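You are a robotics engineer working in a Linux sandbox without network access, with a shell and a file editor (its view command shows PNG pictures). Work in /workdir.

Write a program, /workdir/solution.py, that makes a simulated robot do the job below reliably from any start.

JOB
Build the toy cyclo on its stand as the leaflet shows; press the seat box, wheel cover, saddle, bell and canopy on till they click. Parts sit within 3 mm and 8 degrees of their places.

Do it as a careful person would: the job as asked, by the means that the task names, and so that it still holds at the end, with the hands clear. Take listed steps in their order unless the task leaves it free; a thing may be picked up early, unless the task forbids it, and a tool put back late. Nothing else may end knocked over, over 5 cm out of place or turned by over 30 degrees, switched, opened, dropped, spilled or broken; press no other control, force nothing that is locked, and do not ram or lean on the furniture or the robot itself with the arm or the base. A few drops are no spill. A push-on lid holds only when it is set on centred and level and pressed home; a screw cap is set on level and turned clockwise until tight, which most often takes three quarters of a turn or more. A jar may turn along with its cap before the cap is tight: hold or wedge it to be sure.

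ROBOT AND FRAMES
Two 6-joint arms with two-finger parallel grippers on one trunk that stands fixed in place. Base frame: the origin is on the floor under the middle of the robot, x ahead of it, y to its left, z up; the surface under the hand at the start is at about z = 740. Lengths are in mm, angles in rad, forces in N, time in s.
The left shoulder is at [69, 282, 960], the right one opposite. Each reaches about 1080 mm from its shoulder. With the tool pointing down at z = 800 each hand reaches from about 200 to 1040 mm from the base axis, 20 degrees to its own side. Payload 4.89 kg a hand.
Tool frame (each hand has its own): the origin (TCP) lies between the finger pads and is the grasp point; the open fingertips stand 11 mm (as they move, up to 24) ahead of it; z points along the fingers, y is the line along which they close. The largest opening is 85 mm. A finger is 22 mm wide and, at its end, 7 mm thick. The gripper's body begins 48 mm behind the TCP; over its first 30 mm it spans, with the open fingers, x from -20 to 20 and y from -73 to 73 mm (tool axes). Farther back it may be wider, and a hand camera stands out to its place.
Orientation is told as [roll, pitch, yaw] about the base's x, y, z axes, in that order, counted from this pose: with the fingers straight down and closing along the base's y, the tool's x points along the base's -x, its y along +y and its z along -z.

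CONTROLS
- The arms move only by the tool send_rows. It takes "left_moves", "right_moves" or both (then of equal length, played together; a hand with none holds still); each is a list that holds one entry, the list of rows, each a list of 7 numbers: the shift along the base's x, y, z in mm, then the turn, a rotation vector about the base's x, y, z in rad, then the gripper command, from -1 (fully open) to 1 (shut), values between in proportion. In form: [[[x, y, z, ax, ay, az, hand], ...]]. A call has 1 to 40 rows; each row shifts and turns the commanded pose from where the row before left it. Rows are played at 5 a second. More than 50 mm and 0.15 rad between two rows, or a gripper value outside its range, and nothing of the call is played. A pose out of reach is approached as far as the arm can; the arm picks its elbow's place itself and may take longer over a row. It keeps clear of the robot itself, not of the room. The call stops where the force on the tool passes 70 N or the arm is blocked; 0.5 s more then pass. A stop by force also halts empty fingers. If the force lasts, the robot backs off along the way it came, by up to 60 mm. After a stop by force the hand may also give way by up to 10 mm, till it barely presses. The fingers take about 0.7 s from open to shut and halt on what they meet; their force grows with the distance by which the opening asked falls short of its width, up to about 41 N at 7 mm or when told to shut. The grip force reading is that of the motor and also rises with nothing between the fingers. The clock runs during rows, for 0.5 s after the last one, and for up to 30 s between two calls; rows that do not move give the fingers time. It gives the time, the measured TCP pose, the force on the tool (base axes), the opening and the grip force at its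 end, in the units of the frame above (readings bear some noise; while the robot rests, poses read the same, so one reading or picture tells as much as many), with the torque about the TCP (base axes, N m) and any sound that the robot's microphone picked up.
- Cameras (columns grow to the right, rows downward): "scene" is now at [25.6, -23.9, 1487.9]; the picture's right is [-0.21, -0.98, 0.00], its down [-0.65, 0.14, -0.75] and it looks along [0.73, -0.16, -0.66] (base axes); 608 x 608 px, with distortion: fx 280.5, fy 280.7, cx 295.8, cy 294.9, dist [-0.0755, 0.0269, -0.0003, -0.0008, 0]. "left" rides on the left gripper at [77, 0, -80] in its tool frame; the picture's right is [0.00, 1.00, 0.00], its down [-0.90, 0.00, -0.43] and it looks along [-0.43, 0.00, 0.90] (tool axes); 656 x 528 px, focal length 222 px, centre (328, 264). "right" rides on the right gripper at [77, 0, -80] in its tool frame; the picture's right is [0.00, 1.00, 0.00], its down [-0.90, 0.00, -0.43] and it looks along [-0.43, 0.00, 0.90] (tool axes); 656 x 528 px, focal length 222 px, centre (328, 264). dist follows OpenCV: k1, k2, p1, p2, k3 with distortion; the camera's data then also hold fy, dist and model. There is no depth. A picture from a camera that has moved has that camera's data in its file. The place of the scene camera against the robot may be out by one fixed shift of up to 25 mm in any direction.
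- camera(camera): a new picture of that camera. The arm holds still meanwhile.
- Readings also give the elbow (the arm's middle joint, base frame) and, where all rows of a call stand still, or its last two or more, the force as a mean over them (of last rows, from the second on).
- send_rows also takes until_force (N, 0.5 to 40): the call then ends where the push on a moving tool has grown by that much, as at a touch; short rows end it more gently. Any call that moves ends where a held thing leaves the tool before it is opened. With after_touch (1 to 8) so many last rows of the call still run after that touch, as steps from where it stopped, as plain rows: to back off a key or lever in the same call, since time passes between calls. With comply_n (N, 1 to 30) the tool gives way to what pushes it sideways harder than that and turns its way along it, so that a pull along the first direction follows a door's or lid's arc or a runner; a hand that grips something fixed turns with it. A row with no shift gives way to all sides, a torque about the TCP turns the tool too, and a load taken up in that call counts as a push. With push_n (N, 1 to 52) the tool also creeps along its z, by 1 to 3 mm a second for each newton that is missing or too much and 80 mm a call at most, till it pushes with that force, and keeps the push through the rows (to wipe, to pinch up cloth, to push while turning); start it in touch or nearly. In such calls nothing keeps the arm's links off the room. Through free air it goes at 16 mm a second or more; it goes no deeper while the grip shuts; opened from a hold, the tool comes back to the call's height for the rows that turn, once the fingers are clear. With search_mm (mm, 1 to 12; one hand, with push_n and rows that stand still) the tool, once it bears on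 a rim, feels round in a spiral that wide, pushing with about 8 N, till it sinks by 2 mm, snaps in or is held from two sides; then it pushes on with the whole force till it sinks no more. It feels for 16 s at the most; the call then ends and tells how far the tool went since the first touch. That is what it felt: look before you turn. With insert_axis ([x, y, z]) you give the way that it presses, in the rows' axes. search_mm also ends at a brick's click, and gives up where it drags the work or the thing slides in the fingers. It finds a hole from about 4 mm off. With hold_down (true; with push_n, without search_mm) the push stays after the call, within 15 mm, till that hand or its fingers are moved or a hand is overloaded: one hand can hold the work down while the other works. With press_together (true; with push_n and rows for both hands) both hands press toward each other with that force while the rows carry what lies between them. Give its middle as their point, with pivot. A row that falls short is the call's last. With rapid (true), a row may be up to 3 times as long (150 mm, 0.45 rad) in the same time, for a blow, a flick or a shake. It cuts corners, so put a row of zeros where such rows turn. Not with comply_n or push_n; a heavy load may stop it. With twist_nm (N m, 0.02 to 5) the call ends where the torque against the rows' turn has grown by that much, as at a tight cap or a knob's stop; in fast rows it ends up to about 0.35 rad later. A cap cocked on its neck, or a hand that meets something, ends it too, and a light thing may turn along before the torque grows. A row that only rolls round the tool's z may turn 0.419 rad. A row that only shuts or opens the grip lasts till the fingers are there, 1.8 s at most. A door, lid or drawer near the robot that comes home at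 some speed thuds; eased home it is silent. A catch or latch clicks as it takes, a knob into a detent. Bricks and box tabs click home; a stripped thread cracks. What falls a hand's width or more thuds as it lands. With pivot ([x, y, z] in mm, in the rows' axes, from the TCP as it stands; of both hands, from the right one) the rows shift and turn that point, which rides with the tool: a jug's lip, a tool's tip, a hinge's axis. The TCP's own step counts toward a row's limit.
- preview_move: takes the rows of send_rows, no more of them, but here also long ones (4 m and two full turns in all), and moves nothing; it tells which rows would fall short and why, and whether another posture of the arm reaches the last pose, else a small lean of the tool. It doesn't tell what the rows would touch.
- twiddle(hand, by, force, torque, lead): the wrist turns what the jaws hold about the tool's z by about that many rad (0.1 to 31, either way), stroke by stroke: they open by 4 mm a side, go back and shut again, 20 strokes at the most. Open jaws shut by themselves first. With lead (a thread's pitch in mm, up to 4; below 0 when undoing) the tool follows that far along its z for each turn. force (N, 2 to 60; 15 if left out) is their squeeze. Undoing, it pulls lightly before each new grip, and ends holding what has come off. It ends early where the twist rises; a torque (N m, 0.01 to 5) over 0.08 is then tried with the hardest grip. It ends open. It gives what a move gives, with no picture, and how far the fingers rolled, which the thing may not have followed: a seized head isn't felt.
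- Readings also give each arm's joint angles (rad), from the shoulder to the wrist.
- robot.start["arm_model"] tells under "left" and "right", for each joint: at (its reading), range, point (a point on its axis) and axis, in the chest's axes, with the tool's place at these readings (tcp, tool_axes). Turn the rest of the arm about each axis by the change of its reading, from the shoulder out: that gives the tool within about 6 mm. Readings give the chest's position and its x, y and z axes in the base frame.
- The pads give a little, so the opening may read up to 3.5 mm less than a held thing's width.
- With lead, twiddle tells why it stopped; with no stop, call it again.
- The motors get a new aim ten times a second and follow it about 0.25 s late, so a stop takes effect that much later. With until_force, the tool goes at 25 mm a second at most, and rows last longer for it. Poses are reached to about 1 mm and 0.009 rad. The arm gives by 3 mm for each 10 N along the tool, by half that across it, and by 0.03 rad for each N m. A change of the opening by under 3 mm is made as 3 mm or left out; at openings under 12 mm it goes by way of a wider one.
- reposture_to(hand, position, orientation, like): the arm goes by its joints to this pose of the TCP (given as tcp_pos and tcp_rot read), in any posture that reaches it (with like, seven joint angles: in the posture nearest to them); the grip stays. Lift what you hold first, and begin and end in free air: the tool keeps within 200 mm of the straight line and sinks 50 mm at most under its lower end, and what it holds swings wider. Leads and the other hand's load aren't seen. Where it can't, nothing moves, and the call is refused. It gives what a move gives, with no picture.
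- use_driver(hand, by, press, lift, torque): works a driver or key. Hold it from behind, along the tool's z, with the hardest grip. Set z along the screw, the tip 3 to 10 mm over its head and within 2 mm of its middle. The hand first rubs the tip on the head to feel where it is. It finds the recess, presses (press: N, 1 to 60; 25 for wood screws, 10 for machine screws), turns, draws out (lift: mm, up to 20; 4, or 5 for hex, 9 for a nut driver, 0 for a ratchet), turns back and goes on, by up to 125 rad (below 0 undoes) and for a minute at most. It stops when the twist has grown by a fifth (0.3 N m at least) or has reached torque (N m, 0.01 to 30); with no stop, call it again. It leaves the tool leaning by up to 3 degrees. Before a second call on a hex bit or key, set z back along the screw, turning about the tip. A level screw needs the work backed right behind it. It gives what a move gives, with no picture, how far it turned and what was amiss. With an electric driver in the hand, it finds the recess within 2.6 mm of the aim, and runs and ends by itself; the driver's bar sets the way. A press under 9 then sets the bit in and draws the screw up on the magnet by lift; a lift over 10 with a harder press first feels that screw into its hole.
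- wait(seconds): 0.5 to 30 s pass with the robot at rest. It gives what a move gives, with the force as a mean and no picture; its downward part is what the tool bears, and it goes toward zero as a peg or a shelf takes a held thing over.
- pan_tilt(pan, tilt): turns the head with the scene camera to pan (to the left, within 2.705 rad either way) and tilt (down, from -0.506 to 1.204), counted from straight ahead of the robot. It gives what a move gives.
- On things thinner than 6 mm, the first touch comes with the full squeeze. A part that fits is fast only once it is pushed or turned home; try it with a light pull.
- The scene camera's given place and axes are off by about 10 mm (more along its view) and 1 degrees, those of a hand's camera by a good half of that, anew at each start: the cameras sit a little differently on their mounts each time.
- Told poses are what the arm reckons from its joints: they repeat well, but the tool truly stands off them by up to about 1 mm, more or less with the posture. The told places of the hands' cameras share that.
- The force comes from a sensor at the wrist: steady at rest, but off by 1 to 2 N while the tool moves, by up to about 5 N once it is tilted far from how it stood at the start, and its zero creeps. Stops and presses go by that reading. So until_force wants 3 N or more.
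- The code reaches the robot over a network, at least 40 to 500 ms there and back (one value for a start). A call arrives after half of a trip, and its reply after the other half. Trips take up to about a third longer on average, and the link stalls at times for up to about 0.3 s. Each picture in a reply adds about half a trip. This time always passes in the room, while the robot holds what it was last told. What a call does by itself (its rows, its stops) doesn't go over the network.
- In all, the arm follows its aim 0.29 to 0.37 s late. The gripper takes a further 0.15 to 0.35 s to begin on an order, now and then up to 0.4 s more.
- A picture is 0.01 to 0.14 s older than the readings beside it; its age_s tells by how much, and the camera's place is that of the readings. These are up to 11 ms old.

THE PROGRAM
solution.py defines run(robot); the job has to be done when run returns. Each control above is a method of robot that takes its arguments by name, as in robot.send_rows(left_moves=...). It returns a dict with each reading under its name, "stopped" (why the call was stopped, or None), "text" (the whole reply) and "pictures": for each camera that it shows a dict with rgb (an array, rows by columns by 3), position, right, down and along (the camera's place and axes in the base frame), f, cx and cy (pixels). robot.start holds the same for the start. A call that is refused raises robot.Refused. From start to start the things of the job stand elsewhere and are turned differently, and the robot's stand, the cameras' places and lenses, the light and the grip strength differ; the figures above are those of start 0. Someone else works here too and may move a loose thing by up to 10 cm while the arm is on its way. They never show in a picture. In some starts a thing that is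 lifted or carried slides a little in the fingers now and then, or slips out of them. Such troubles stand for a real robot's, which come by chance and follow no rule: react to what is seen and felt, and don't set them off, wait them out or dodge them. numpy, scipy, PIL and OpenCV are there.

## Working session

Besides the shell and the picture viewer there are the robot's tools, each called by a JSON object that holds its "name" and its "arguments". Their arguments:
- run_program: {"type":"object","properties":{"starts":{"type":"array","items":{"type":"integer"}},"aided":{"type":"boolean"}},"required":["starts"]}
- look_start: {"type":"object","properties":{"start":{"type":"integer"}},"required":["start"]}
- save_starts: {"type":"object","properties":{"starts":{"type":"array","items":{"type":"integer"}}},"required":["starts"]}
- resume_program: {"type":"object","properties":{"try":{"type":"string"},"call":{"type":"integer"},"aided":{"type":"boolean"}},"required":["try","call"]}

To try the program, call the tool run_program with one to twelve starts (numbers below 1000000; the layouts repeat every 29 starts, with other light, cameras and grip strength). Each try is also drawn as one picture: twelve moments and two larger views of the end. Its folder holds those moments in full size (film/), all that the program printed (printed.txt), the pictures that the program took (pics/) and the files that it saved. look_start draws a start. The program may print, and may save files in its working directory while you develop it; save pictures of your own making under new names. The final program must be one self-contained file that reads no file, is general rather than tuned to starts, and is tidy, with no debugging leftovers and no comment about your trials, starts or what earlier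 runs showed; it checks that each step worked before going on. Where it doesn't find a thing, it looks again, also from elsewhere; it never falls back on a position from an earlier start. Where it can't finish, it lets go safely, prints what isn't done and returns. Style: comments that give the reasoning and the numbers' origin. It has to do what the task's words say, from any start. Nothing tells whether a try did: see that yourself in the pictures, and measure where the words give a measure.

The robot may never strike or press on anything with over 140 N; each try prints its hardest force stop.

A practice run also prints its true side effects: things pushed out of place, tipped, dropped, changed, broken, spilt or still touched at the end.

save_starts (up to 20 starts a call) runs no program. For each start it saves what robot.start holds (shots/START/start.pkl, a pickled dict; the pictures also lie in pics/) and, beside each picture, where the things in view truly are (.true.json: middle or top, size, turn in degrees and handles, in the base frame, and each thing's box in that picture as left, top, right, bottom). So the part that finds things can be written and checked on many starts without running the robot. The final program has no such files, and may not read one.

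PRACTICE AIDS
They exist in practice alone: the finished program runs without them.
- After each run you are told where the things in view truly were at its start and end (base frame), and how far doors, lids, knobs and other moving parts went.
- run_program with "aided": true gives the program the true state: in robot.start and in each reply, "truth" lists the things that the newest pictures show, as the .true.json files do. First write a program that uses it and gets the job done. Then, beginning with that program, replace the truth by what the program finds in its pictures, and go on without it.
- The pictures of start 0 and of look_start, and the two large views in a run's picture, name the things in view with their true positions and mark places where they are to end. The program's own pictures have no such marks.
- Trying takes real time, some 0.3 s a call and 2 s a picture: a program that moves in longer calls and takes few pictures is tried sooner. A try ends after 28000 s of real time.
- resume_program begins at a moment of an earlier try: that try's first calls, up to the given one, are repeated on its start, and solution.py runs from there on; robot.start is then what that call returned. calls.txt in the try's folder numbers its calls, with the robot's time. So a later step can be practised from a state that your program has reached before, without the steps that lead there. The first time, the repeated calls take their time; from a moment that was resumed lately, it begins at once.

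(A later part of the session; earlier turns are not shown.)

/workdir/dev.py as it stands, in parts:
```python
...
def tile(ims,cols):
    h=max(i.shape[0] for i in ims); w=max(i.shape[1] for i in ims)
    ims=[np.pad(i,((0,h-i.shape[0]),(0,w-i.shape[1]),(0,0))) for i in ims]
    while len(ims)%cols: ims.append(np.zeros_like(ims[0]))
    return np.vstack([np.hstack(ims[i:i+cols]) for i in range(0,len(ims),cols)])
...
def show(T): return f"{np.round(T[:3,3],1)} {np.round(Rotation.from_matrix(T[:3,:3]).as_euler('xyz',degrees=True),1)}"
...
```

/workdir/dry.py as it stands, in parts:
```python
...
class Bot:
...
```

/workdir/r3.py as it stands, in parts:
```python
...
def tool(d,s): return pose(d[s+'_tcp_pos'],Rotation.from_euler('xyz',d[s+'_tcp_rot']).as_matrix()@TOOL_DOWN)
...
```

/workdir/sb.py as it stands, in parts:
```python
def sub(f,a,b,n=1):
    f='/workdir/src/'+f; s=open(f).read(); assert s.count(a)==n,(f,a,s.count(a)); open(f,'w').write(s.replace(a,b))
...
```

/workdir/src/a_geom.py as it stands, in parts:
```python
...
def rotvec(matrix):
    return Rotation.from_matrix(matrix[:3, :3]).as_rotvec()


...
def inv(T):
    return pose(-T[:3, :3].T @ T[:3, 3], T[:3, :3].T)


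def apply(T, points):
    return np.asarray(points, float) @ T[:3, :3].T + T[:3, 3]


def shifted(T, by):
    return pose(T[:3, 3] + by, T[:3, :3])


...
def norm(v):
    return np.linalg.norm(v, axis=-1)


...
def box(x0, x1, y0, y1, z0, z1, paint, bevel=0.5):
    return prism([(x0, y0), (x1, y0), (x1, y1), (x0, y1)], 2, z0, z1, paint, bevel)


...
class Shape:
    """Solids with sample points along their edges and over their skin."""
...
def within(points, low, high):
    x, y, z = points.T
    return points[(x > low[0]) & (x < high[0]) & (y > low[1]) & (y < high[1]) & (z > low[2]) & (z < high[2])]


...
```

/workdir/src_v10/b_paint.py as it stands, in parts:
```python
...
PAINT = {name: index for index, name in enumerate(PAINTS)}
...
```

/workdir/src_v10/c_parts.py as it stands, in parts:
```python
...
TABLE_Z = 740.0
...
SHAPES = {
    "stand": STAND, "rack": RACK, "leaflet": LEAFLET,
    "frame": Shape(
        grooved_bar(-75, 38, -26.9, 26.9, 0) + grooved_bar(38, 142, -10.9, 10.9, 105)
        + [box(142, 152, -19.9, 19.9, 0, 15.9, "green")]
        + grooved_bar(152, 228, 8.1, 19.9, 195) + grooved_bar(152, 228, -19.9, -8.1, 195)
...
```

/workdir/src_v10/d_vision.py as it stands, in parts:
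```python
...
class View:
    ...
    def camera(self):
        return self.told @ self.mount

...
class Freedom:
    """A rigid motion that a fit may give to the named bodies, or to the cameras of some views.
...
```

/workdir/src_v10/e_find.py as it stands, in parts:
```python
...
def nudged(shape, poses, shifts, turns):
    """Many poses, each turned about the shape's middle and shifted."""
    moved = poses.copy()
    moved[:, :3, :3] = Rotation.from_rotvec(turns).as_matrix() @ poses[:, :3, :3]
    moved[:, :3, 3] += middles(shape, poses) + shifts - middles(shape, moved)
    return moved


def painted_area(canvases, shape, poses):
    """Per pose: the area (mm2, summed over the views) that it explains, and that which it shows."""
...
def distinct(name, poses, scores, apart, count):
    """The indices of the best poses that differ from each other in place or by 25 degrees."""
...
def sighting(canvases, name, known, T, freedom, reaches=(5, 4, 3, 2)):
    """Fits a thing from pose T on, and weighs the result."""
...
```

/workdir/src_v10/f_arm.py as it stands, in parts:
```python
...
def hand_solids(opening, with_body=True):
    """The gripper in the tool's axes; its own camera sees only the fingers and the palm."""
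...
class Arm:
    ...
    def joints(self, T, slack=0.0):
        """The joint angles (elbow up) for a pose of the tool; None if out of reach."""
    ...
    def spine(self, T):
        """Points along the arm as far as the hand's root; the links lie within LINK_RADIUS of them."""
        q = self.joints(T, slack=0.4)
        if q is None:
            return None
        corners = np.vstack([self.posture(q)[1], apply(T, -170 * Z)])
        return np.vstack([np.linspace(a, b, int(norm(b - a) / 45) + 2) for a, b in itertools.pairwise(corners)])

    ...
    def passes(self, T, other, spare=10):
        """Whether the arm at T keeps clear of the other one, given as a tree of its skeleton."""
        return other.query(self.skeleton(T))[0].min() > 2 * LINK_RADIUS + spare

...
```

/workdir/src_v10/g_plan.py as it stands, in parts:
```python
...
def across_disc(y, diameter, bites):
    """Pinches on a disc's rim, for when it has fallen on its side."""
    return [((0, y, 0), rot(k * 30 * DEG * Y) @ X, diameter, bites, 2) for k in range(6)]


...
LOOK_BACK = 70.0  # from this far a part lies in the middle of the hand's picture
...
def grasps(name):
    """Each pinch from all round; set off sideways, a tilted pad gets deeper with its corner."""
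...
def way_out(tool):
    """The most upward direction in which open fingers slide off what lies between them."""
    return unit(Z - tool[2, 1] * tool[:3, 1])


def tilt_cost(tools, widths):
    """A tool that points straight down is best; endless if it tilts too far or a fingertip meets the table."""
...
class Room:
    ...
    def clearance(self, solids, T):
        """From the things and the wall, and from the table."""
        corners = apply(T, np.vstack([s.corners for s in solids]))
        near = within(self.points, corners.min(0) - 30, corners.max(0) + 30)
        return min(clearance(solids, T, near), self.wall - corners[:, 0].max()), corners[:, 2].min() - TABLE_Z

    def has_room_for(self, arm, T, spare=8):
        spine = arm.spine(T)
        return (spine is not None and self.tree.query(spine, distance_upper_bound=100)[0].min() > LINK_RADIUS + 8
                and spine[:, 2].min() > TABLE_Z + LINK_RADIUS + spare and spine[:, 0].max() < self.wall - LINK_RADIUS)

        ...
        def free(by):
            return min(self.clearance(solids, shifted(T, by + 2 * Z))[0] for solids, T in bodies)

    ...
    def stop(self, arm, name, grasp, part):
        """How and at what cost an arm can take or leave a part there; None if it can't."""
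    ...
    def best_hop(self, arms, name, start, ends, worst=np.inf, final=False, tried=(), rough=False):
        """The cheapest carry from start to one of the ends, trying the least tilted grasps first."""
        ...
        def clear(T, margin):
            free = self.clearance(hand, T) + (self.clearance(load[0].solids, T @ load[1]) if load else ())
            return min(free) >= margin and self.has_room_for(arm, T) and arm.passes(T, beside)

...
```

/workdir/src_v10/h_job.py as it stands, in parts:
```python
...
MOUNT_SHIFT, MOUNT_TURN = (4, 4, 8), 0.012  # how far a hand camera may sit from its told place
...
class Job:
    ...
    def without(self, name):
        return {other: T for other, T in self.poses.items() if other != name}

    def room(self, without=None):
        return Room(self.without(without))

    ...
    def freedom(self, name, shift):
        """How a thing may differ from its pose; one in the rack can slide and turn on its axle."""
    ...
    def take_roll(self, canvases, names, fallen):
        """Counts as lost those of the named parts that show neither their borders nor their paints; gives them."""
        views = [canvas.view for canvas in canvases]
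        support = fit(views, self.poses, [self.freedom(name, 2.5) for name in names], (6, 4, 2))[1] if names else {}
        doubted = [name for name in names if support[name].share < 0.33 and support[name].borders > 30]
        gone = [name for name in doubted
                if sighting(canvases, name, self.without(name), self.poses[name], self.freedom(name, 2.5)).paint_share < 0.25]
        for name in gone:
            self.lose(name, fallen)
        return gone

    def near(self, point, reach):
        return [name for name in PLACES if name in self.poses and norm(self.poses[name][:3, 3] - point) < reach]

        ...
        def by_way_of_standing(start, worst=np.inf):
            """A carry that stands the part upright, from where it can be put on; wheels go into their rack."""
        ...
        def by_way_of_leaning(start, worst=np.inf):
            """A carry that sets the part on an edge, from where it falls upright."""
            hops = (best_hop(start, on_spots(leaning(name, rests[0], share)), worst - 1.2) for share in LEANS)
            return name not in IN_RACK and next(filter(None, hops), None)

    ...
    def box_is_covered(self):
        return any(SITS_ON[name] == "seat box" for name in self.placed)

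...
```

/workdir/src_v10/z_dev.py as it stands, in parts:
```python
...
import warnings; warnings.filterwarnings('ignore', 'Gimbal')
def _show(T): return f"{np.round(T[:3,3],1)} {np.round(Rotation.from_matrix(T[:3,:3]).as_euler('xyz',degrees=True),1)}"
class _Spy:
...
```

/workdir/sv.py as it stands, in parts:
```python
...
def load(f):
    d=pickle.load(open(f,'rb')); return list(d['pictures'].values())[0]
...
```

View /workdir/runs/050_start132/film.png

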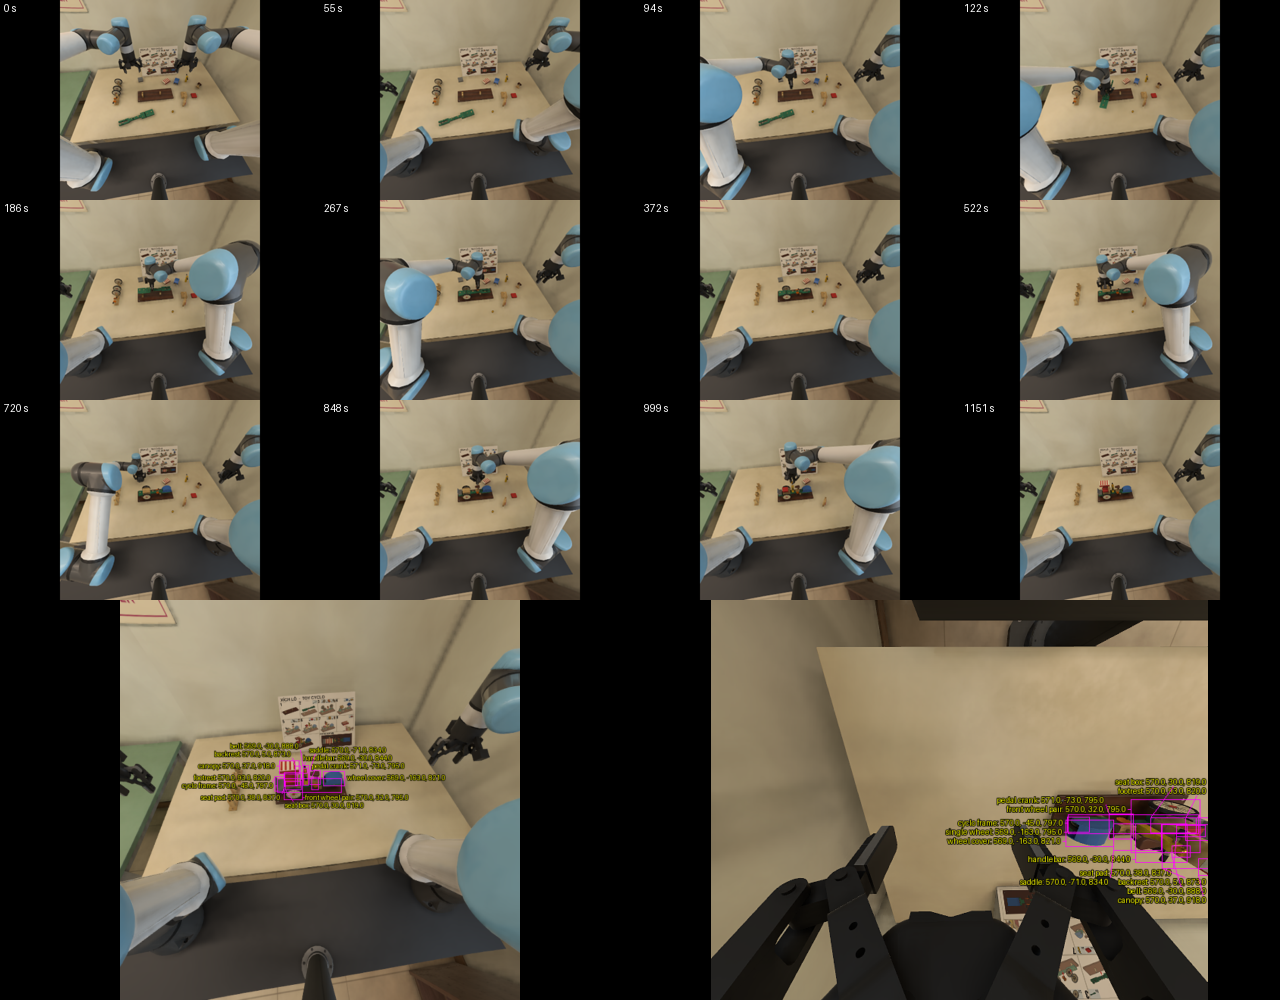

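```bash
cd /workdir && sed -n 1,45p runs/050_start132/printed.txt | cut -c1-220; grep -h -c "left the tool; the commanded pose is now the measured one" runs/04[4-6]_*/printed.txt runs/050_*/printed.txt | tr '\n' ' '; grep -h -E "^[a-z ]+: stopped.*left the tool" runs/04[0-6]_*/printed.txt runs/050_*/printed.txt | cut -d: -f1 | sort | uniq -c
```

```text
   mounts ['[3.4 2.3 4.1] [ 0.7  0.6 -0.4]', '[ 3.1  3.4 -7.2] [-0.5  0.4  0.3]'] stand [570.   71.6 740.1] [  0.    0.1 -90. ]
[28] frame: left FINAL w=21.8 open 42/42 tilt 0/0 cost 1.5 at [367.  58.] (0.2s)
   HEARD 39 thud 
   STOP 39 stopped in row 7 (left hand): the held thing left the tool; the commanded pose is now the measured o [443.1  41.5 850.8] [  0.1   0.3 -17.5]
frame: stopped in row 7 (left hand): the held thing left the tool; the commanded pose is now the measured one
   [49] find frame (3 views, 6t, 7s) area 0.93 edges 0.68/1292 [456.5  39.1 752.1] [  0.5  -9.9 -41. ] mid [512.  -9. 778.] {}
[49] frame: right FINAL w=21.8 open 42/42 tilt 10/0 cost 1.7 at [456.  39.] (0.2s)
[68] front wheel pair: left FINAL w=9.3 open 29/29 tilt 0/0 cost 0.9 at [715. 323.] (0.3s)
[87] pedal crank: left FINAL w=36 open 56/56 tilt 0/0 cost 2.9 at [525. 325.] (1.7s)
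[106] single wheel: left FINAL w=9.3 open 29/29 tilt 0/0 cost 1.7 at [610. 325.] (0.3s)
   STOP 115 stopped in row 5 (left hand): the held thing left the tool; the commanded pose is now the measured o [610.7 324.5 786.4] [  0.  -14.9 -89.5]
single wheel: stopped in row 5 (left hand): the held thing left the tool; the commanded pose is now the measured one
   [124] find single wheel (3 views, 2t, 1s) area 0.41 edges 0.71/274 [611.7 324.4 785.5] [  0.3 -20.9 -89.8] mid [612. 324. 785.] {}
[124] single wheel: left FINAL w=9.3 open 29/29 tilt 0/0 cost 1.7 at [612. 324.] (0.1s)
   [134] grip [0.92 0.05 0.18] [-0.    0.34 -0.3 ] shift [-0.07  0.01  0.18] sup 0.44/3 0.49/8 0.52/11 0.41/1 0.40/-0 0.42/1 of 79
   [137] SLID [-1.09  0.02  4.09] [-0.18 -0.43  0.25] shift [-0.06  0.41  0.15] sup 0.43/3 0.49/9 0.51/11 0.51/11 0.45/5 0.46/3 of 105
[145] seat box: right FINAL w=53.6 open 74/59 tilt 0/0 cost 2.0 at [ 524. -331.] (0.2s)
   HEARD 156 thud 
   STOP 156 stopped in row 16 (right hand): the held thing left the tool; the commanded pose is now the measured [ 524.1 -330.8  768.4] [  0.1   0.  174.4]
seat box: stopped in row 16 (right hand): the held thing left the tool; the commanded pose is now the measured one
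   [165] find seat box (3 views, 7t, 3s) area 0.97 edges 0.65/227 [ 554.1 -277.9  738.6] [   0.3    0.  -166. ] mid [ 554. -278.  757.] {}
[165] seat box: right FINAL w=67.6 open 85/82 tilt 0/0 cost 1.5 at [ 554. -278.] (0.1s)
   HEARD 174 thud 
   STOP 174 stopped in row 11 (right hand): the held thing left the tool; the commanded pose is now the measured [ 554.  -278.5  768. ] [   0.3    0.  -165.4]
seat box: stopped in row 11 (right hand): the held thing left the tool; the commanded pose is now the measured one
   [183] find seat box (3 views, 7t, 3s) area 0.97 edges 0.67/248 [ 554.7 -277.5  738.7] [   0.3    0.4 -165.3] mid [ 554. -277.  758.] {}
[183] seat box: right FINAL w=67.6 open 85/82 tilt 1/0 cost 1.5 at [ 555. -278.] (0.1s)
   STOP 191 stopped in row 3 (right hand): the held thing left the tool; the commanded pose is now the measured  [ 554.8 -277.   738.8] [   0.3    0.5 -165.5]
seat box: stopped in row 3 (right hand): the held thing left the tool; the commanded pose is now the measured one
   [200] find seat box (3 views, 7t, 3s) area 0.98 edges 0.70/243 [ 546.3 -274.9  738.6] [  -0.3    0.3 -167.9] mid [ 546. -275.  758.] {}
[200] seat box: right FINAL w=67.6 open 85/82 tilt 0/0 cost 2.2 at [ 546. -275.] (0.6s)
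   [213] SLID [-0.05  0.05 -0.05] [ 0.01 -0.49 -0.07] shift [-0.34  1.12 -0.42] sup 0.78/72 0.81/84 0.80/84 0.78/82 0.63/4 0.72/13 of 123
   HEARD 226 snap 22
[227] wheel cover: right FINAL w=46.8 open 67/67 tilt 0/0 cost 1.0 at [ 723. -307.] (0.1s)
   HEARD 266 snap 30
[268] footrest: left FINAL w=53.6 open 74/74 tilt 0/0 cost 1.3 at [787.  90.] (0.1s)
   STOP 278 stopped in row 3 (left hand): the held thing left the tool; the commanded pose is now the measured o [786.8  89.8 739.8] [  -0.1   -0.  -171.3]
footrest: stopped in row 3 (left hand): the held thing left the tool; the commanded pose is now the measured one
   [287] find footrest (3 views, 6t, 3s) area 0.85 edges 0.80/206 [784.1  89.4 740.1] [   0.    -0.  -171.2] mid [788.  90. 760.] {}
[287] footrest: left FINAL w=53.6 open 74/74 tilt 0/0 cost 1.3 at [784.  89.] (0.0s)
[305] saddle: right via [380.  -47.8 740. ] [ 0.  0. 90.] w=43.2 open 63/63 tilt 31/60 cost 7.1 at [ 607. -504.] (0.2s)
[322] saddle: right FINAL w=43.2 open 63/63 tilt 0/0 cost 0.9 at [380. -48.] (0.1s)
   [325] find saddle (1 views, 1, 0s) area 0.83 edges 0.89/88 [378.8 -48.2 740. ] [-0.   0.  94.4] mid [379. -50. 774.] {}
   HEARD 349 snap 16
[350] seat pad: right FINAL w=49.6 open 70/64 tilt 0/0 cost 1.3 at [ 511. -431.] (0.6s)
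0 0 2 0 0 0 0 0 0 0 0 3 0 2 0 0 2 0 1 2 4 0 0 0 6       1 backrest
      1 bell
      3 canopy
      1 footrest
      3 frame
      3 front wheel pair
      3 handlebar
      6 saddle
      7 seat box
      1 seat pad
      1 single wheel
      2 wheel cover
```

```bash
cd /workdir && for f in src/[a-y]_*.py; do awk -v f=$f 'length>120{print f":"NR":"length": "$0}' $f; done; python3 -m pyflakes solution.py 2>&1 | head; cat sb.py; cat d2.sh
```

```text
src/c_parts.py:101:121:     "backrest": Shape([box(-6.9, 6.9, -26.9, 26.9, 0, 79.8, "wood"), box(-11.8, -6.9, -22.7, 22.7, 22.3, 65, "red", 1.5)]
src/e_find.py:55:123:             scale = np.array([(1 / 0.27, 0, 0), np.array((0, a, b)) / gloss, np.array((0, -b, a)) / (0.012 + 0.3 * gloss)])
src/e_find.py:92:133:     keep = (areas.max(0) > 0) & ~np.isin(shape.skin_paint[k], [PAINT[p] for p in ("cream", "spokes", "steel")])  # these tell nothing
src/e_find.py:225:121:     poses = nudged(shape, np.tile(T, (600, 1, 1)), shifts + np.cross(turns, apply(T, shape.middle) - tool[:3, 3]), turns)
src/e_find.py:229:131:     return [*sunk[distinct(name, sunk, painted_area([canvas], shape, sunk)[0], 3, 2)], *poses[distinct(name, poses, scores, 4, 2)]]
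src/e_find.py:241:123:     return within(points, middle - (reach, reach, np.inf), middle + (reach, reach, 0))[:, 2].max(initial=TABLE_Z) - TABLE_Z
src/g_plan.py:18:122:     "pedal crank": [((0, 0, 0), Y, 36, (-3, -5.5, -7.5), 0)] + across_disc(15, 27.8, (3,)) + across_disc(-15, 27.8, (3,)),
src/g_plan.py:169:123:             if all(free(k / 5 * by) > least for k in range(6)) and all(free(by + up * Z) > 1.5 for up in range(4, 110, 5)):
src/g_plan.py:257:121:             if all(clear(T, margin) for T in [a] + across) and all(clear(T, 0.5) for T in ([] if wedged else up) + down):
src/h_job.py:50:121:         self.grip = self.settled = shifted(self.grip, sight * by / min(self.arm.tool[2, :3] @ sight, -0.5 * norm(sight)))
src/h_job.py:76:121:         return min(self.arms, key=lambda arm: (any(arm.joints(T) is None for T in tools), norm(arm.tool[:3, 3] - point)))
src/h_job.py:154:123:         mounts = [Freedom([view for view in views if view.side == arm.side], MOUNT_SHIFT, MOUNT_TURN) for arm in self.arms]
src/h_job.py:221:126:                 if sighting(canvases, name, self.without(name), self.poses[name], self.freedom(name, 2.5)).paint_share < 0.25]
src/h_job.py:282:122:         neighbours = [other for other in self.near(view.camera[:3, 3], 330) if other != name and other not in self.placed]
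src/h_job.py:380:121:         """The next carry of a part: straight to its place if a good grasp serves both ends, unless it is to go aside."""
src/h_job.py:424:124:                 if (hop := hop if lean else best_hop(start, [end])) and (by_way_of_standing(end) or by_way_of_leaning(end)):
src/h_job.py:438:125:         if hop.start.opening > arm.opening and self.room().clearance(hand_solids(round(hop.start.opening)), arm.tool)[0] < 5:
src/h_job.py:725:123:                 self.suspects = [one for one in dict.fromkeys(likeliest) if one != "seat box" or not self.box_is_covered()]
src/h_job.py:738:125:             freedoms = [Freedom(self.placed, 1, (0.005, 0.02, 0.02), post), Freedom(["stand"] + self.placed, 1, 0.002, post)]
src/h_job.py:740:122:             fits.append((sum(one.evidence for one in support.values()), -rotvec(inv(poses["stand"]) @ poses["frame"])[1]))
python3.13: No module named pyflakes
def sub(f,a,b,n=1):
    f='/workdir/src/'+f; s=open(f).read(); assert s.count(a)==n,(f,a,s.count(a)); open(f,'w').write(s.replace(a,b))
def cut(f,a,b,new):
    """replace from the start of a up to the start of b (or the end)"""
    f='/workdir/src/'+f; s=open(f).read(); i=s.index(a); j=s.index(b,i+1) if b else len(s); open(f,'w').write(s[:i]+new+s[j:])
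#!/bin/bash
# d2.sh first last p_drop p_move
export OMP_NUM_THREADS=1 OPENBLAS_NUM_THREADS=1; cd /workdir; m=$(( ($1+$2)/2 ))
python3 dry.py $1,$m ${3:-0} ${4:-0} > o1.txt 2>&1 & python3 dry.py $m,$2 ${3:-0} ${4:-0} > o2.txt 2>&1; wait; cat o1.txt o2.txt | cut -c1-420
```

```bash
cd /workdir && cat > ed.py <<'E'
from sb import *
sub('c_parts.py','''    "backrest": Shape([box(-6.9, 6.9, -26.9, 26.9, 0, 79.8, "wood"), box(-11.8, -6.9, -22.7, 22.7, 22.3, 65, "red", 1.5)]
''','''    "backrest": Shape([box(-6.9, 6.9, -26.9, 26.9, 0, 79.8, "wood"),
                       box(-11.8, -6.9, -22.7, 22.7, 22.3, 65, "red", 1.5)]
''')
sub('e_find.py','''            scale = np.array([(1 / 0.27, 0, 0), np.array((0, a, b)) / gloss, np.array((0, -b, a)) / (0.012 + 0.3 * gloss)])
''','''            # Spreads in brightness, in the colour's strength and in its hue.
            scale = np.array([(1, 0, 0), (0, a, b), (0, -b, a)]) / np.c_[[0.27, gloss, 0.012 + 0.3 * gloss]]
''')
sub('e_find.py','''    keep = (areas.max(0) > 0) & ~np.isin(shape.skin_paint[k], [PAINT[p] for p in ("cream", "spokes", "steel")])  # these tell nothing
''','''    like_table = np.isin(shape.skin_paint[k], [PAINT[p] for p in ("cream", "spokes", "steel")])
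    keep = (areas.max(0) > 0) & ~like_table
''')
sub('e_find.py','''    poses = nudged(shape, np.tile(T, (600, 1, 1)), shifts + np.cross(turns, apply(T, shape.middle) - tool[:3, 3]), turns)
''','''    shifts += np.cross(turns, apply(T, shape.middle) - tool[:3, 3])  # it turns about the pads
    poses = nudged(shape, np.tile(T, (600, 1, 1)), shifts, turns)
''')
sub('e_find.py','''    return [*sunk[distinct(name, sunk, painted_area([canvas], shape, sunk)[0], 3, 2)], *poses[distinct(name, poses, scores, 4, 2)]]
''','''    sunk = sunk[distinct(name, sunk, painted_area([canvas], shape, sunk)[0], 3, 2)]
    return [*sunk, *poses[distinct(name, poses, scores, 4, 2)]]
''')
sub('e_find.py','''    return within(points, middle - (reach, reach, np.inf), middle + (reach, reach, 0))[:, 2].max(initial=TABLE_Z) - TABLE_Z
''','''    below = within(points, middle - (reach, reach, np.inf), middle + (reach, reach, 0))
    return below[:, 2].max(initial=TABLE_Z) - TABLE_Z
''')
sub('g_plan.py','''    "pedal crank": [((0, 0, 0), Y, 36, (-3, -5.5, -7.5), 0)] + across_disc(15, 27.8, (3,)) + across_disc(-15, 27.8, (3,)),
''','''    "pedal crank": [((0, 0, 0), Y, 36, (-3, -5.5, -7.5), 0)]
                   + across_disc(15, 27.8, (3,)) + across_disc(-15, 27.8, (3,)),
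''')
sub('g_plan.py','''            if all(free(k / 5 * by) > least for k in range(6)) and all(free(by + up * Z) > 1.5 for up in range(4, 110, 5)):
                return by
''','''            if (all(free(k / 5 * by) > least for k in range(6))
                    and all(free(by + up * Z) > 1.5 for up in range(4, 110, 5))):
                return by
''')
sub('g_plan.py','''            if all(clear(T, margin) for T in [a] + across) and all(clear(T, 0.5) for T in ([] if wedged else up) + down):
''','''            ends = down if wedged else up + down
            if all(clear(T, margin) for T in [a] + across) and all(clear(T, 0.5) for T in ends):
''')
sub('h_job.py','''        self.grip = self.settled = shifted(self.grip, sight * by / min(self.arm.tool[2, :3] @ sight, -0.5 * norm(sight)))
''','''        rise = min(self.arm.tool[2, :3] @ sight, -0.5 * norm(sight))
        self.grip = self.settled = shifted(self.grip, sight * by / rise)
''')
sub('h_job.py','''        return min(self.arms, key=lambda arm: (any(arm.joints(T) is None for T in tools), norm(arm.tool[:3, 3] - point)))
''','''        able = [arm for arm in self.arms if all(arm.joints(T) is not None for T in tools)]
        return min(able or self.arms, key=lambda arm: norm(arm.tool[:3, 3] - point))
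''')
sub('h_job.py','''        mounts = [Freedom([view for view in views if view.side == arm.side], MOUNT_SHIFT, MOUNT_TURN) for arm in self.arms]
''','''        mounts = [Freedom([view for view in views if view.side == arm.side], MOUNT_SHIFT, MOUNT_TURN)
                  for arm in self.arms]
''')
sub('h_job.py','''        doubted = [name for name in names if support[name].share < 0.33 and support[name].borders > 30]
        gone = [name for name in doubted
                if sighting(canvases, name, self.without(name), self.poses[name], self.freedom(name, 2.5)).paint_share < 0.25]
''','''        doubted = {name: sighting(canvases, name, self.without(name), self.poses[name], self.freedom(name, 2.5))
                   for name in names if support[name].share < 0.33 and support[name].borders > 30}
        gone = [name for name, seen in doubted.items() if seen.paint_share < 0.25]
''')
sub('h_job.py','''        neighbours = [other for other in self.near(view.camera[:3, 3], 330) if other != name and other not in self.placed]
''','''        neighbours = [other for other in self.near(view.camera[:3, 3], 330) if other not in (name, *self.placed)]
''')
sub('h_job.py','''"""The next carry of a part: straight to its place if a good grasp serves both ends, unless it is to go aside."""''',
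 '''"""The next carry of a part: to its place if a good grasp serves both ends, unless it is to go aside."""''')
sub('h_job.py','''                if (hop := hop if lean else best_hop(start, [end])) and (by_way_of_standing(end) or by_way_of_leaning(end)):
''','''                hop = hop if lean else best_hop(start, [end])
                if hop and (by_way_of_standing(end) or by_way_of_leaning(end)):
''')
sub('h_job.py','''        if hop.start.opening > arm.opening and self.room().clearance(hand_solids(round(hop.start.opening)), arm.tool)[0] < 5:
''','''        opened = hand_solids(round(hop.start.opening))
        if hop.start.opening > arm.opening and self.room().clearance(opened, arm.tool)[0] < 5:
''')
sub('h_job.py','''                self.suspects = [one for one in dict.fromkeys(likeliest) if one != "seat box" or not self.box_is_covered()]
''','''                self.suspects = [one for one in dict.fromkeys(likeliest)
                                 if one != "seat box" or not self.box_is_covered()]
''')
sub('h_job.py','''            freedoms = [Freedom(self.placed, 1, (0.005, 0.02, 0.02), post), Freedom(["stand"] + self.placed, 1, 0.002, post)]
''','''            freedoms = [Freedom(self.placed, 1, (0.005, 0.02, 0.02), post),
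                        Freedom(["stand"] + self.placed, 1, 0.002, post)]
''')
sub('h_job.py','''            fits.append((sum(one.evidence for one in support.values()), -rotvec(inv(poses["stand"]) @ poses["frame"])[1]))
''','''            evidence = sum(one.evidence for one in support.values())
            fits.append((evidence, -rotvec(inv(poses["stand"]) @ poses["frame"])[1]))
''')
sub('z_dev.py','''def _show(T)''','''_print = print
def print(*a, **k):
    with open('log.txt', 'a') as f: _print(*a, file=f)
    t = ' '.join(map(str, a))
    if not t.startswith((' ', '[')): _print(t.replace('; the commanded pose is now the measured one', '').replace('the held thing left the tool', 'SLIP').replace('stopped in row', 'row')[:400])
def _show(T)''')
E
python3 ed.py && ./mk.sh && python3 -c "
import numpy as np
a,b,g=.6,.8,.2
print(np.array([(1, 0, 0), (0, a, b), (0, -b, a)]) / np.c_[[0.27, g, 0.012 + 0.3 * g]])"; cat t47.py; cat dry.py
```

```text
2326 solution.py
[[  3.7037037    0.           0.        ]
 [  0.           3.           4.        ]
 [  0.         -11.11111111   8.33333333]]
from dry import *
from tv import top
G['ATTEMPTS']=8
j=dry(int(sys.argv[1]),0.12,0.1); name=sys.argv[2]
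T=j.world[name]; print(show(T), apply(T,SHAPES[name].middle), j.room().wall)
P=dict(j.poses); P[name]=T
pickle.dump((P,j.table,j.placed),open('stuck.pkl','wb'))
cv2.imwrite('v/a.png',top(P,apply(T,SHAPES[name].middle),250,800))
# dry.py seeds [p_drop] [p_move]: the whole job on a kinematic stand-in, without vision
import cov, dev, sys, traceback
from cov import *
G=Job.__init__.__globals__
class Bot:
    class Refused(Exception): pass
    def __init__(s): s.start=dict(START); s.n=0
_cur={}
def send(arm, rows, **o):
    j=_cur['j']; j.calls+=1; g=j.g; l=j.load if j.load and j.load.arm is arm else None
    rows=np.array(rows,float); assert len(rows)<=40
    k=int(g.integers(len(rows))) if l and 'push_n' not in o and 'until_force' not in o and len(rows)>8 and g.uniform()<j.p_drop and j.drops<6 else None
    for i,r in enumerate(rows):
        assert norm(r[:3])<50 and norm(r[3:])<0.15,r
        arm.tool=pose(arm.tool[:3,3]+r[:3],rot(r[3:])@arm.tool[:3,:3])
        if norm(r)>0:
            if arm.joints(arm.tool,0.075) is None: j.notes.add(f'reach {arm.side} {j.doing} ' + ('none' if (q:=arm.joints(arm.tool,9)) is None else 'j%d'%np.argmax(np.maximum(arm.limits[:,0]-q,q-arm.limits[:,1]))))
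            if 'until_force' not in o and not l and j.doing!='survey':
                free=min(Room(j.poses).clearance(hand_solids(round(arm.opening)),arm.tool)) if i%3==0 and arm.tool[2,3]<960 and j.check else 9
                if free<-1 and arm.opening>1: j.notes.add(f'hit {arm.side} {j.doing} {free:.0f}')
        if i==k:
            j.drops+=1; j.world[l.name]=fall(j,l.name,apply(l.pose,SHAPES[l.name].middle)); arm.opening=0; j.gone=True; raise Trouble('left the tool')
    want=(1-arm.grip)*FULL_OPENING/2
    arm.opening=max(want,j.width) if j.gripper is arm and not j.gone else want
    if 'push_n' in o and o['push_n']>=16 and not o.get('hold_down') and j.doing not in j.clicked and 'snap' not in j.sounds: j.sounds.append('snap')
    return o.get('until_force')==3 and not l
def settle(n,T):
    rest=max(resting_poses(n),key=lambda r:max(r[2,:3]@(T@q)[2,:3] for q in SAME_AFTER[n]))
    if max(rest[2,:3]@(T@q)[2,:3] for q in SAME_AFTER[n])>0.99 or n in IN_RACK: return T
    if T[2,2]>0.3: rest=resting_poses(n)[0]
    U=pose(axes=swing_onto(T[:3,:3]@rest[2,:3],Z)@T[:3,:3]); U=shifted(U,apply(T,SHAPES[n].middle)-apply(U,SHAPES[n].middle))
    return shifted(U,(740-apply(U,SHAPES[n].corners)[:,2].min())*Z)
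def fall(j,m,c0,same=None):
    g=j.g; known=j.without(m); rests=resting_poses(m)
    if m=='single wheel': rests=rests[1:]
    rests=[r for r in rests if apply(r,SHAPES[m].corners)[:,2].max()<740+125]
    for k in range(2000):
        T=E((0,0,0),(0,0,g.uniform(0,360)))@(rests[0 if g.uniform()<0.4 else g.integers(len(rests))] if same is None else on_table(m,same))
        c=c0+g.normal(0,35+k/10,3); U=shifted(T,c*(1,1,0)); pts=apply(U,SHAPES[m].points)
        if min(clearance(SHAPES[n].solids,V,pts) for n,V in known.items())>(0.05 if same is None else 8) and pts[:,0].max()<apply(known['leaflet'],SHAPES['leaflet'].corners)[:,0].min() and c[0]>known['stand'][0,3]-330: return U
Arm.send=send; Arm.look=lambda a: None
class Full(dict):
    def __missing__(s,k): x=Support(); x.borders=x.matched=100; return x
G['fit']=lambda v,p,f,r=0:(p,Full())
class Dry(Job):
    def take_stock(j):
        j.doing='survey'; j.survey((0,0)); middle=apply(j.poses["stand"],SHAPES["stand"].middle)
        for arm in j.arms[::-1]:
            j.park(j.other(arm))
            for yaw in (1.5,-1.5):
                if not j.look_at(arm,middle,130,yaw): j.notes.add('no look')
    def advance(j,name): j.doing=name; return Job.advance(j,name)
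    def plan(j,name,aside): h=Job.plan(j,name,aside); j.log.append(f"{name[:6]} {h.arm.side[0]}{'F' if h.final else 'R' if h.grasp.rough else 'v'}{h.cost:.0f}"); return h
    def review(j,view,name):
        if name not in IN_RACK and j.g.uniform()<j.p_move:
            j.world[name]=fall(j,name,apply(j.poses[name],SHAPES[name].middle),j.poses[name]); j.lose(name,False); raise Trouble('moved')
    def grasp(j,name,hop,T): j.gripper,j.width,j.gone=hop.arm,hop.grasp.width,False; Job.grasp(j,name,hop,T)
    def let_go(j,stop): j.world[j.load.name]=settle(j.load.name,stop.part); j.gripper=None; Job.let_go(j,stop)
    def measure_grip(j): return np.eye(4)
    def check_seat(j,view,name): pass
    def seek_at(j,name,point,fallen):
        if len(j.look_round(np.r_[point[:2],760],190,(1.4,0,-1.4)))<2: j.notes.add(f'few looks {point.round()}')
        j.poses[name]=j.world.get(name,j.first[name]); j.lost.pop(name,None); return True
    def inspect(j):
        if len(j.look_round(apply(j.place("frame"),(70,0,60)),150,(0,3)))<2: j.notes.add('few inspect')
        j.doubtful=False
def dry(seed,p_drop,p_move):
    l=layout(seed); j=_cur['j']=Dry(Bot()); j.poses,j.table=l.poses,l.table; j.first=dict(l.poses)
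    j.g=np.random.default_rng(seed); j.p_drop,j.p_move,j.calls,j.drops,j.notes,j.world,j.gripper,j.gone,j.log,j.check=p_drop,p_move,0,0,set(),{},None,False,[],False
    said=[]; G['print']=lambda s:(said.append(str(s)),j.log.append('!'+str(s).split(': ')[-1][:18]))
    t=time.time()
    try: j.build()
    except Trouble as e: said.append(str(e))
    j.withdraw(); del G['print']
    odd={s:said.count(s) for s in said if 'moved' not in s and 'left the tool' not in s}
    print(seed,'BAD' if j.undone() else 'ok',f'{time.time()-t:.0f}s drops {j.drops}',odd or '',j.notes or '',' '.join(list(dict.fromkeys(j.log[-14:]))) if j.undone() else '',flush=True)
    return j
if __name__=='__main__':
    seeds=eval(sys.argv[1]); seeds=range(*seeds) if type(seeds) is tuple else seeds
    for s in seeds: dry(s,*(map(float,sys.argv[2:4]) if len(sys.argv)>2 else (0,0)))
```

```bash
cd /workdir && cat > t48.py <<'E'
from dry import *
import collections
P,table,placed=pickle.load(open('stuck.pkl','rb')); name=sys.argv[1]
j=Job(Bot()); j.poses,j.table,j.placed=P,table,placed
room=j.room(without=name); T=P[name]; print(show(T), room.wall, show(P['stand']), show(P['leaflet']))
c=collections.Counter(); ok=[]
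for g in grasps(name):
    tool=T@g.tool
    if not np.isfinite(tilt_cost(tool[None],np.array([g.width]))[0]): continue
    tilt=round(np.degrees(np.arccos(-tool[2,2]))/15)*15
    for arm in j.arms:
        across = max(-arm.outside * tool[1, 3], 0)
        if arm.joints(tool) is None: r='reach'
        elif across and not arm.passes(tool, arm.parked_twin, 40): r='twin'
        else:
            shut, own = hand_solids(round(g.width)), apply(T, SHAPES[name].points)
            things, tab = room.clearance(shut, tool)
            if things<1.2: r='things'
            elif tab<1.2: r='table'
            elif clearance(shut,tool,own)<-0.6: r='own'
            elif not room.has_room_for(arm,tool,26): r='arm'
            elif not room.stop(arm,name,g,T): r='stop:'+('lookback' if arm.joints(shifted(tool,LOOK_BACK*way_out(tool))) is None else 'play')
            else: r='OK'
        c[arm.side,tilt,r]+=1
for k in sorted(c): print(k,c[k])
E
python3 t48.py canopy
```

```text
[951.5   9.7 740. ] [   0.     0.  -158.8] 1206.0893620739973 [770.  22. 740.] [  0.   0. -90.] [1020.2 -108.   740. ] [  0.   0. 180.]
('left', 0, 'reach') 54
('left', 15, 'reach') 178
('left', 15, 'stop:lookback') 1
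('left', 15, 'things') 1
('left', 30, 'arm') 9
('left', 30, 'reach') 106
('left', 30, 'things') 29
('left', 45, 'arm') 5
('left', 45, 'reach') 42
('left', 45, 'things') 37
('left', 60, 'reach') 48
('left', 60, 'things') 48
('right', 0, 'reach') 54
('right', 15, 'reach') 173
('right', 15, 'things') 7
('right', 30, 'arm') 3
('right', 30, 'reach') 114
('right', 30, 'things') 27
('right', 45, 'reach') 63
('right', 45, 'things') 21
('right', 60, 'reach') 72
('right', 60, 'things') 24
```

```bash
cd /workdir && cat >> t48.py <<'E'
for g in grasps(name):
    tool=T@g.tool
    if not np.isfinite(tilt_cost(tool[None],np.array([g.width]))[0]): continue
    tilt=round(np.degrees(np.arccos(-tool[2,2])))
    arm=j.arms[0]
    if tilt<35 and arm.joints(tool) is not None and g.cost<2.3:
        shut=hand_solids(round(g.width))
        cl={n:round(clearance(shut,tool,apply(U,SHAPES[n].points)),1) for n,U in P.items() if n!=name}
        sp=arm.spine(tool); d=room.tree.query(sp)[0]
        print(tilt,g.cost,tool[:3,3].round(),tool[:3,0].round(2),{k:v for k,v in cl.items() if v<5},'arm',d.min().round(),sp[d.argmin()].round(), arm.joints(tool).round(2))
E
python3 t48.py canopy | tail -n +23 | head -30
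```

```text
('right', 60, 'things') 24
15 1.4000000000000001 [912.  -5. 771.] [-0.9  -0.35 -0.26] {'front wheel pair': np.float64(-5.8), 'seat pad': np.float64(-2.7), 'backrest': np.float64(-7.2), 'seat box': np.float64(-1.1)} arm 82.0 [871. -21. 935.] [0.37 1.37 0.36 1.92 1.75 0.72]
15 1.4000000000000001 [912.  -5. 771.] [0.9  0.35 0.26] {'front wheel pair': np.float64(3.8)} arm 82.0 [871. -21. 935.] [ 0.37  1.37  0.36  1.92  1.75 -2.42]
23 0.6000000000000001 [924.  -1. 765.] [0.86 0.33 0.38] {'front wheel pair': np.float64(2.1)} arm 63.0 [778. -11. 969.] [ 0.38  1.35  0.47  2.11  1.83 -2.43]
23 0.6000000000000001 [924.  -1. 765.] [-0.86 -0.33 -0.38] {'front wheel pair': np.float64(-15.9), 'seat pad': np.float64(-2.7), 'backrest': np.float64(-6.7), 'seat box': np.float64(-3.3), 'frame': np.float64(4.4)} arm 63.0 [778. -11. 969.] [0.38 1.35 0.47 2.11 1.83 0.71]
23 0.4 [917.  -4. 766.] [0.86 0.33 0.38] {'front wheel pair': np.float64(-2.1)} arm 63.0 [856. -27. 923.] [ 0.39  1.32  0.51  2.13  1.84 -2.43]
23 0.4 [917.  -4. 766.] [-0.86 -0.33 -0.38] {'front wheel pair': np.float64(-15.9), 'seat pad': np.float64(-2.7), 'backrest': np.float64(-10.5), 'seat box': np.float64(-8.1), 'frame': np.float64(0.2)} arm 63.0 [856. -27. 923.] [0.39 1.32 0.51 2.13 1.84 0.72]
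23 1.0 [922.  -2. 768.] [0.86 0.33 0.38] {'front wheel pair': np.float64(2.1)} arm 65.0 [747.   0. 963.] [ 0.38  1.34  0.48  2.11  1.84 -2.43]
23 1.0 [922.  -2. 768.] [-0.86 -0.33 -0.38] {'front wheel pair': np.float64(-15.9), 'seat pad': np.float64(-2.7), 'backrest': np.float64(-7.6), 'seat box': np.float64(-3.3), 'frame': np.float64(4.4)} arm 65.0 [747.   0. 963.] [0.38 1.34 0.48 2.11 1.84 0.71]
23 0.8 [915.  -4. 772.] [0.86 0.33 0.38] {'front wheel pair': np.float64(-2.1)} arm 63.0 [854. -28. 929.] [ 0.39  1.31  0.53  2.13  1.84 -2.42]
23 0.8 [915.  -4. 772.] [-0.86 -0.33 -0.38] {'front wheel pair': np.float64(-13.8), 'seat pad': np.float64(-2.7), 'backrest': np.float64(-12.1), 'seat box': np.float64(-8.1), 'frame': np.float64(4.2)} arm 63.0 [854. -28. 929.] [0.39 1.31 0.53 2.13 1.84 0.72]
23 1.4000000000000001 [920.  -2. 774.] [0.86 0.33 0.38] {'front wheel pair': np.float64(2.1)} arm 68.0 [859. -26. 931.] [ 0.38  1.32  0.49  2.11  1.84 -2.43]
23 1.4000000000000001 [910.  -6. 769.] [-0.86 -0.33 -0.38] {'front wheel pair': np.float64(-13.8), 'handlebar': np.float64(2.7), 'seat pad': np.float64(-2.7), 'backrest': np.float64(-15.0), 'seat box': np.float64(-12.0), 'frame': np.float64(1.8)} arm 57.0 [849. -30. 926.] [0.39 1.3  0.56 2.15 1.84 0.72]
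23 1.4000000000000001 [910.  -6. 769.] [0.86 0.33 0.38] {'front wheel pair': np.float64(-6.6)} arm 57.0 [849. -30. 926.] [ 0.39  1.3   0.56  2.15  1.84 -2.42]
23 1.4000000000000001 [920.  -2. 774.] [-0.86 -0.33 -0.38] {'front wheel pair': np.float64(-13.8), 'seat pad': np.float64(-2.7), 'backrest': np.float64(-7.7), 'seat box': np.float64(-3.3)} arm 68.0 [859. -26. 931.] [0.38 1.32 0.49 2.11 1.84 0.71]
30 0.6000000000000001 [922.  -2. 765.] [0.81 0.31 0.5 ] {'front wheel pair': np.float64(-8.8), 'backrest': np.float64(2.7)} arm 40.0 [752. -21. 949.] [ 0.4   1.31  0.61  2.31  1.93 -2.44]
30 0.6000000000000001 [922.  -2. 765.] [-0.81 -0.31 -0.5 ] {'front wheel pair': np.float64(-16.0), 'handlebar': np.float64(4.9), 'seat pad': np.float64(-2.7), 'backrest': np.float64(-5.7), 'seat box': np.float64(-11.7), 'frame': np.float64(-5.4)} arm 40.0 [752. -21. 949.] [0.4  1.31 0.61 2.31 1.93 0.7 ]
30 0.4 [915.  -4. 765.] [0.81 0.31 0.5 ] {'front wheel pair': np.float64(-13.1), 'seat pad': np.float64(4.5), 'backrest': np.float64(-3.3)} arm 40.0 [836. -35. 912.] [ 0.41  1.29  0.64  2.33  1.93 -2.43]
30 0.4 [915.  -4. 765.] [-0.81 -0.31 -0.5 ] {'front wheel pair': np.float64(-16.0), 'handlebar': np.float64(0.4), 'seat pad': np.float64(-2.7), 'backrest': np.float64(-9.0), 'seat box': np.float64(-15.9), 'frame': np.float64(-10.3)} arm 40.0 [836. -35. 912.] [0.41 1.29 0.64 2.33 1.93 0.71]
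30 1.0 [920.  -2. 768.] [0.81 0.31 0.5 ] {'front wheel pair': np.float64(-8.8), 'backrest': np.float64(2.7)} arm 42.0 [750. -22. 952.] [ 0.41  1.3   0.62  2.31  1.93 -2.44]
30 1.0 [920.  -2. 768.] [-0.81 -0.31 -0.5 ] {'front wheel pair': np.float64(-16.0), 'handlebar': np.float64(3.4), 'seat pad': np.float64(-2.7), 'backrest': np.float64(-9.0), 'seat box': np.float64(-13.0), 'frame': np.float64(-5.4)} arm 42.0 [750. -22. 952.] [0.41 1.3  0.62 2.31 1.93 0.7 ]
30 0.8 [912.  -5. 770.] [0.81 0.31 0.5 ] {'front wheel pair': np.float64(-13.1), 'seat pad': np.float64(2.8), 'backrest': np.float64(-3.3)} arm 38.0 [833. -36. 918.] [ 0.41  1.28  0.66  2.33  1.93 -2.43]
30 0.8 [912.  -5. 770.] [-0.81 -0.31 -0.5 ] {'front wheel pair': np.float64(-15.9), 'handlebar': np.float64(-2.6), 'seat pad': np.float64(-2.7), 'backrest': np.float64(-14.4), 'seat box': np.float64(-15.9), 'frame': np.float64(-9.1)} arm 38.0 [833. -36. 918.] [0.41 1.28 0.66 2.33 1.93 0.71]
30 1.4000000000000001 [917.  -4. 773.] [0.81 0.31 0.5 ] {'front wheel pair': np.float64(-8.8), 'backrest': np.float64(2.7)} arm 44.0 [838. -34. 921.] [ 0.41  1.29  0.63  2.31  1.93 -2.44]
30 1.4000000000000001 [907.  -7. 767.] [-0.81 -0.31 -0.5 ] {'front wheel pair': np.float64(-15.9), 'handlebar': np.float64(-3.8), 'seat pad': np.float64(-2.7), 'backrest': np.float64(-14.4), 'seat box': np.float64(-15.9), 'frame': np.float64(-10.9)} arm 32.0 [828. -38. 915.] [0.42 1.27 0.68 2.34 1.93 0.71]
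30 1.4000000000000001 [907.  -7. 767.] [0.81 0.31 0.5 ] {'front wheel pair': np.float64(-16.1), 'seat pad': np.float64(-0.4), 'backrest': np.float64(-9.3), 'seat box': np.float64(3.2)} arm 32.0 [828. -38. 915.] [ 0.42  1.27  0.68  2.34  1.93 -2.43]
30 1.4000000000000001 [917.  -4. 773.] [-0.81 -0.31 -0.5 ] {'front wheel pair': np.float64(-15.9), 'handlebar': np.float64(1.9), 'seat pad': np.float64(-2.7), 'backrest': np.float64(-14.4), 'seat box': np.float64(-15.0), 'frame': np.float64(-5.4)} arm 44.0 [838. -34. 921.] [0.41 1.29 0.63 2.31 1.93 0.71]
```

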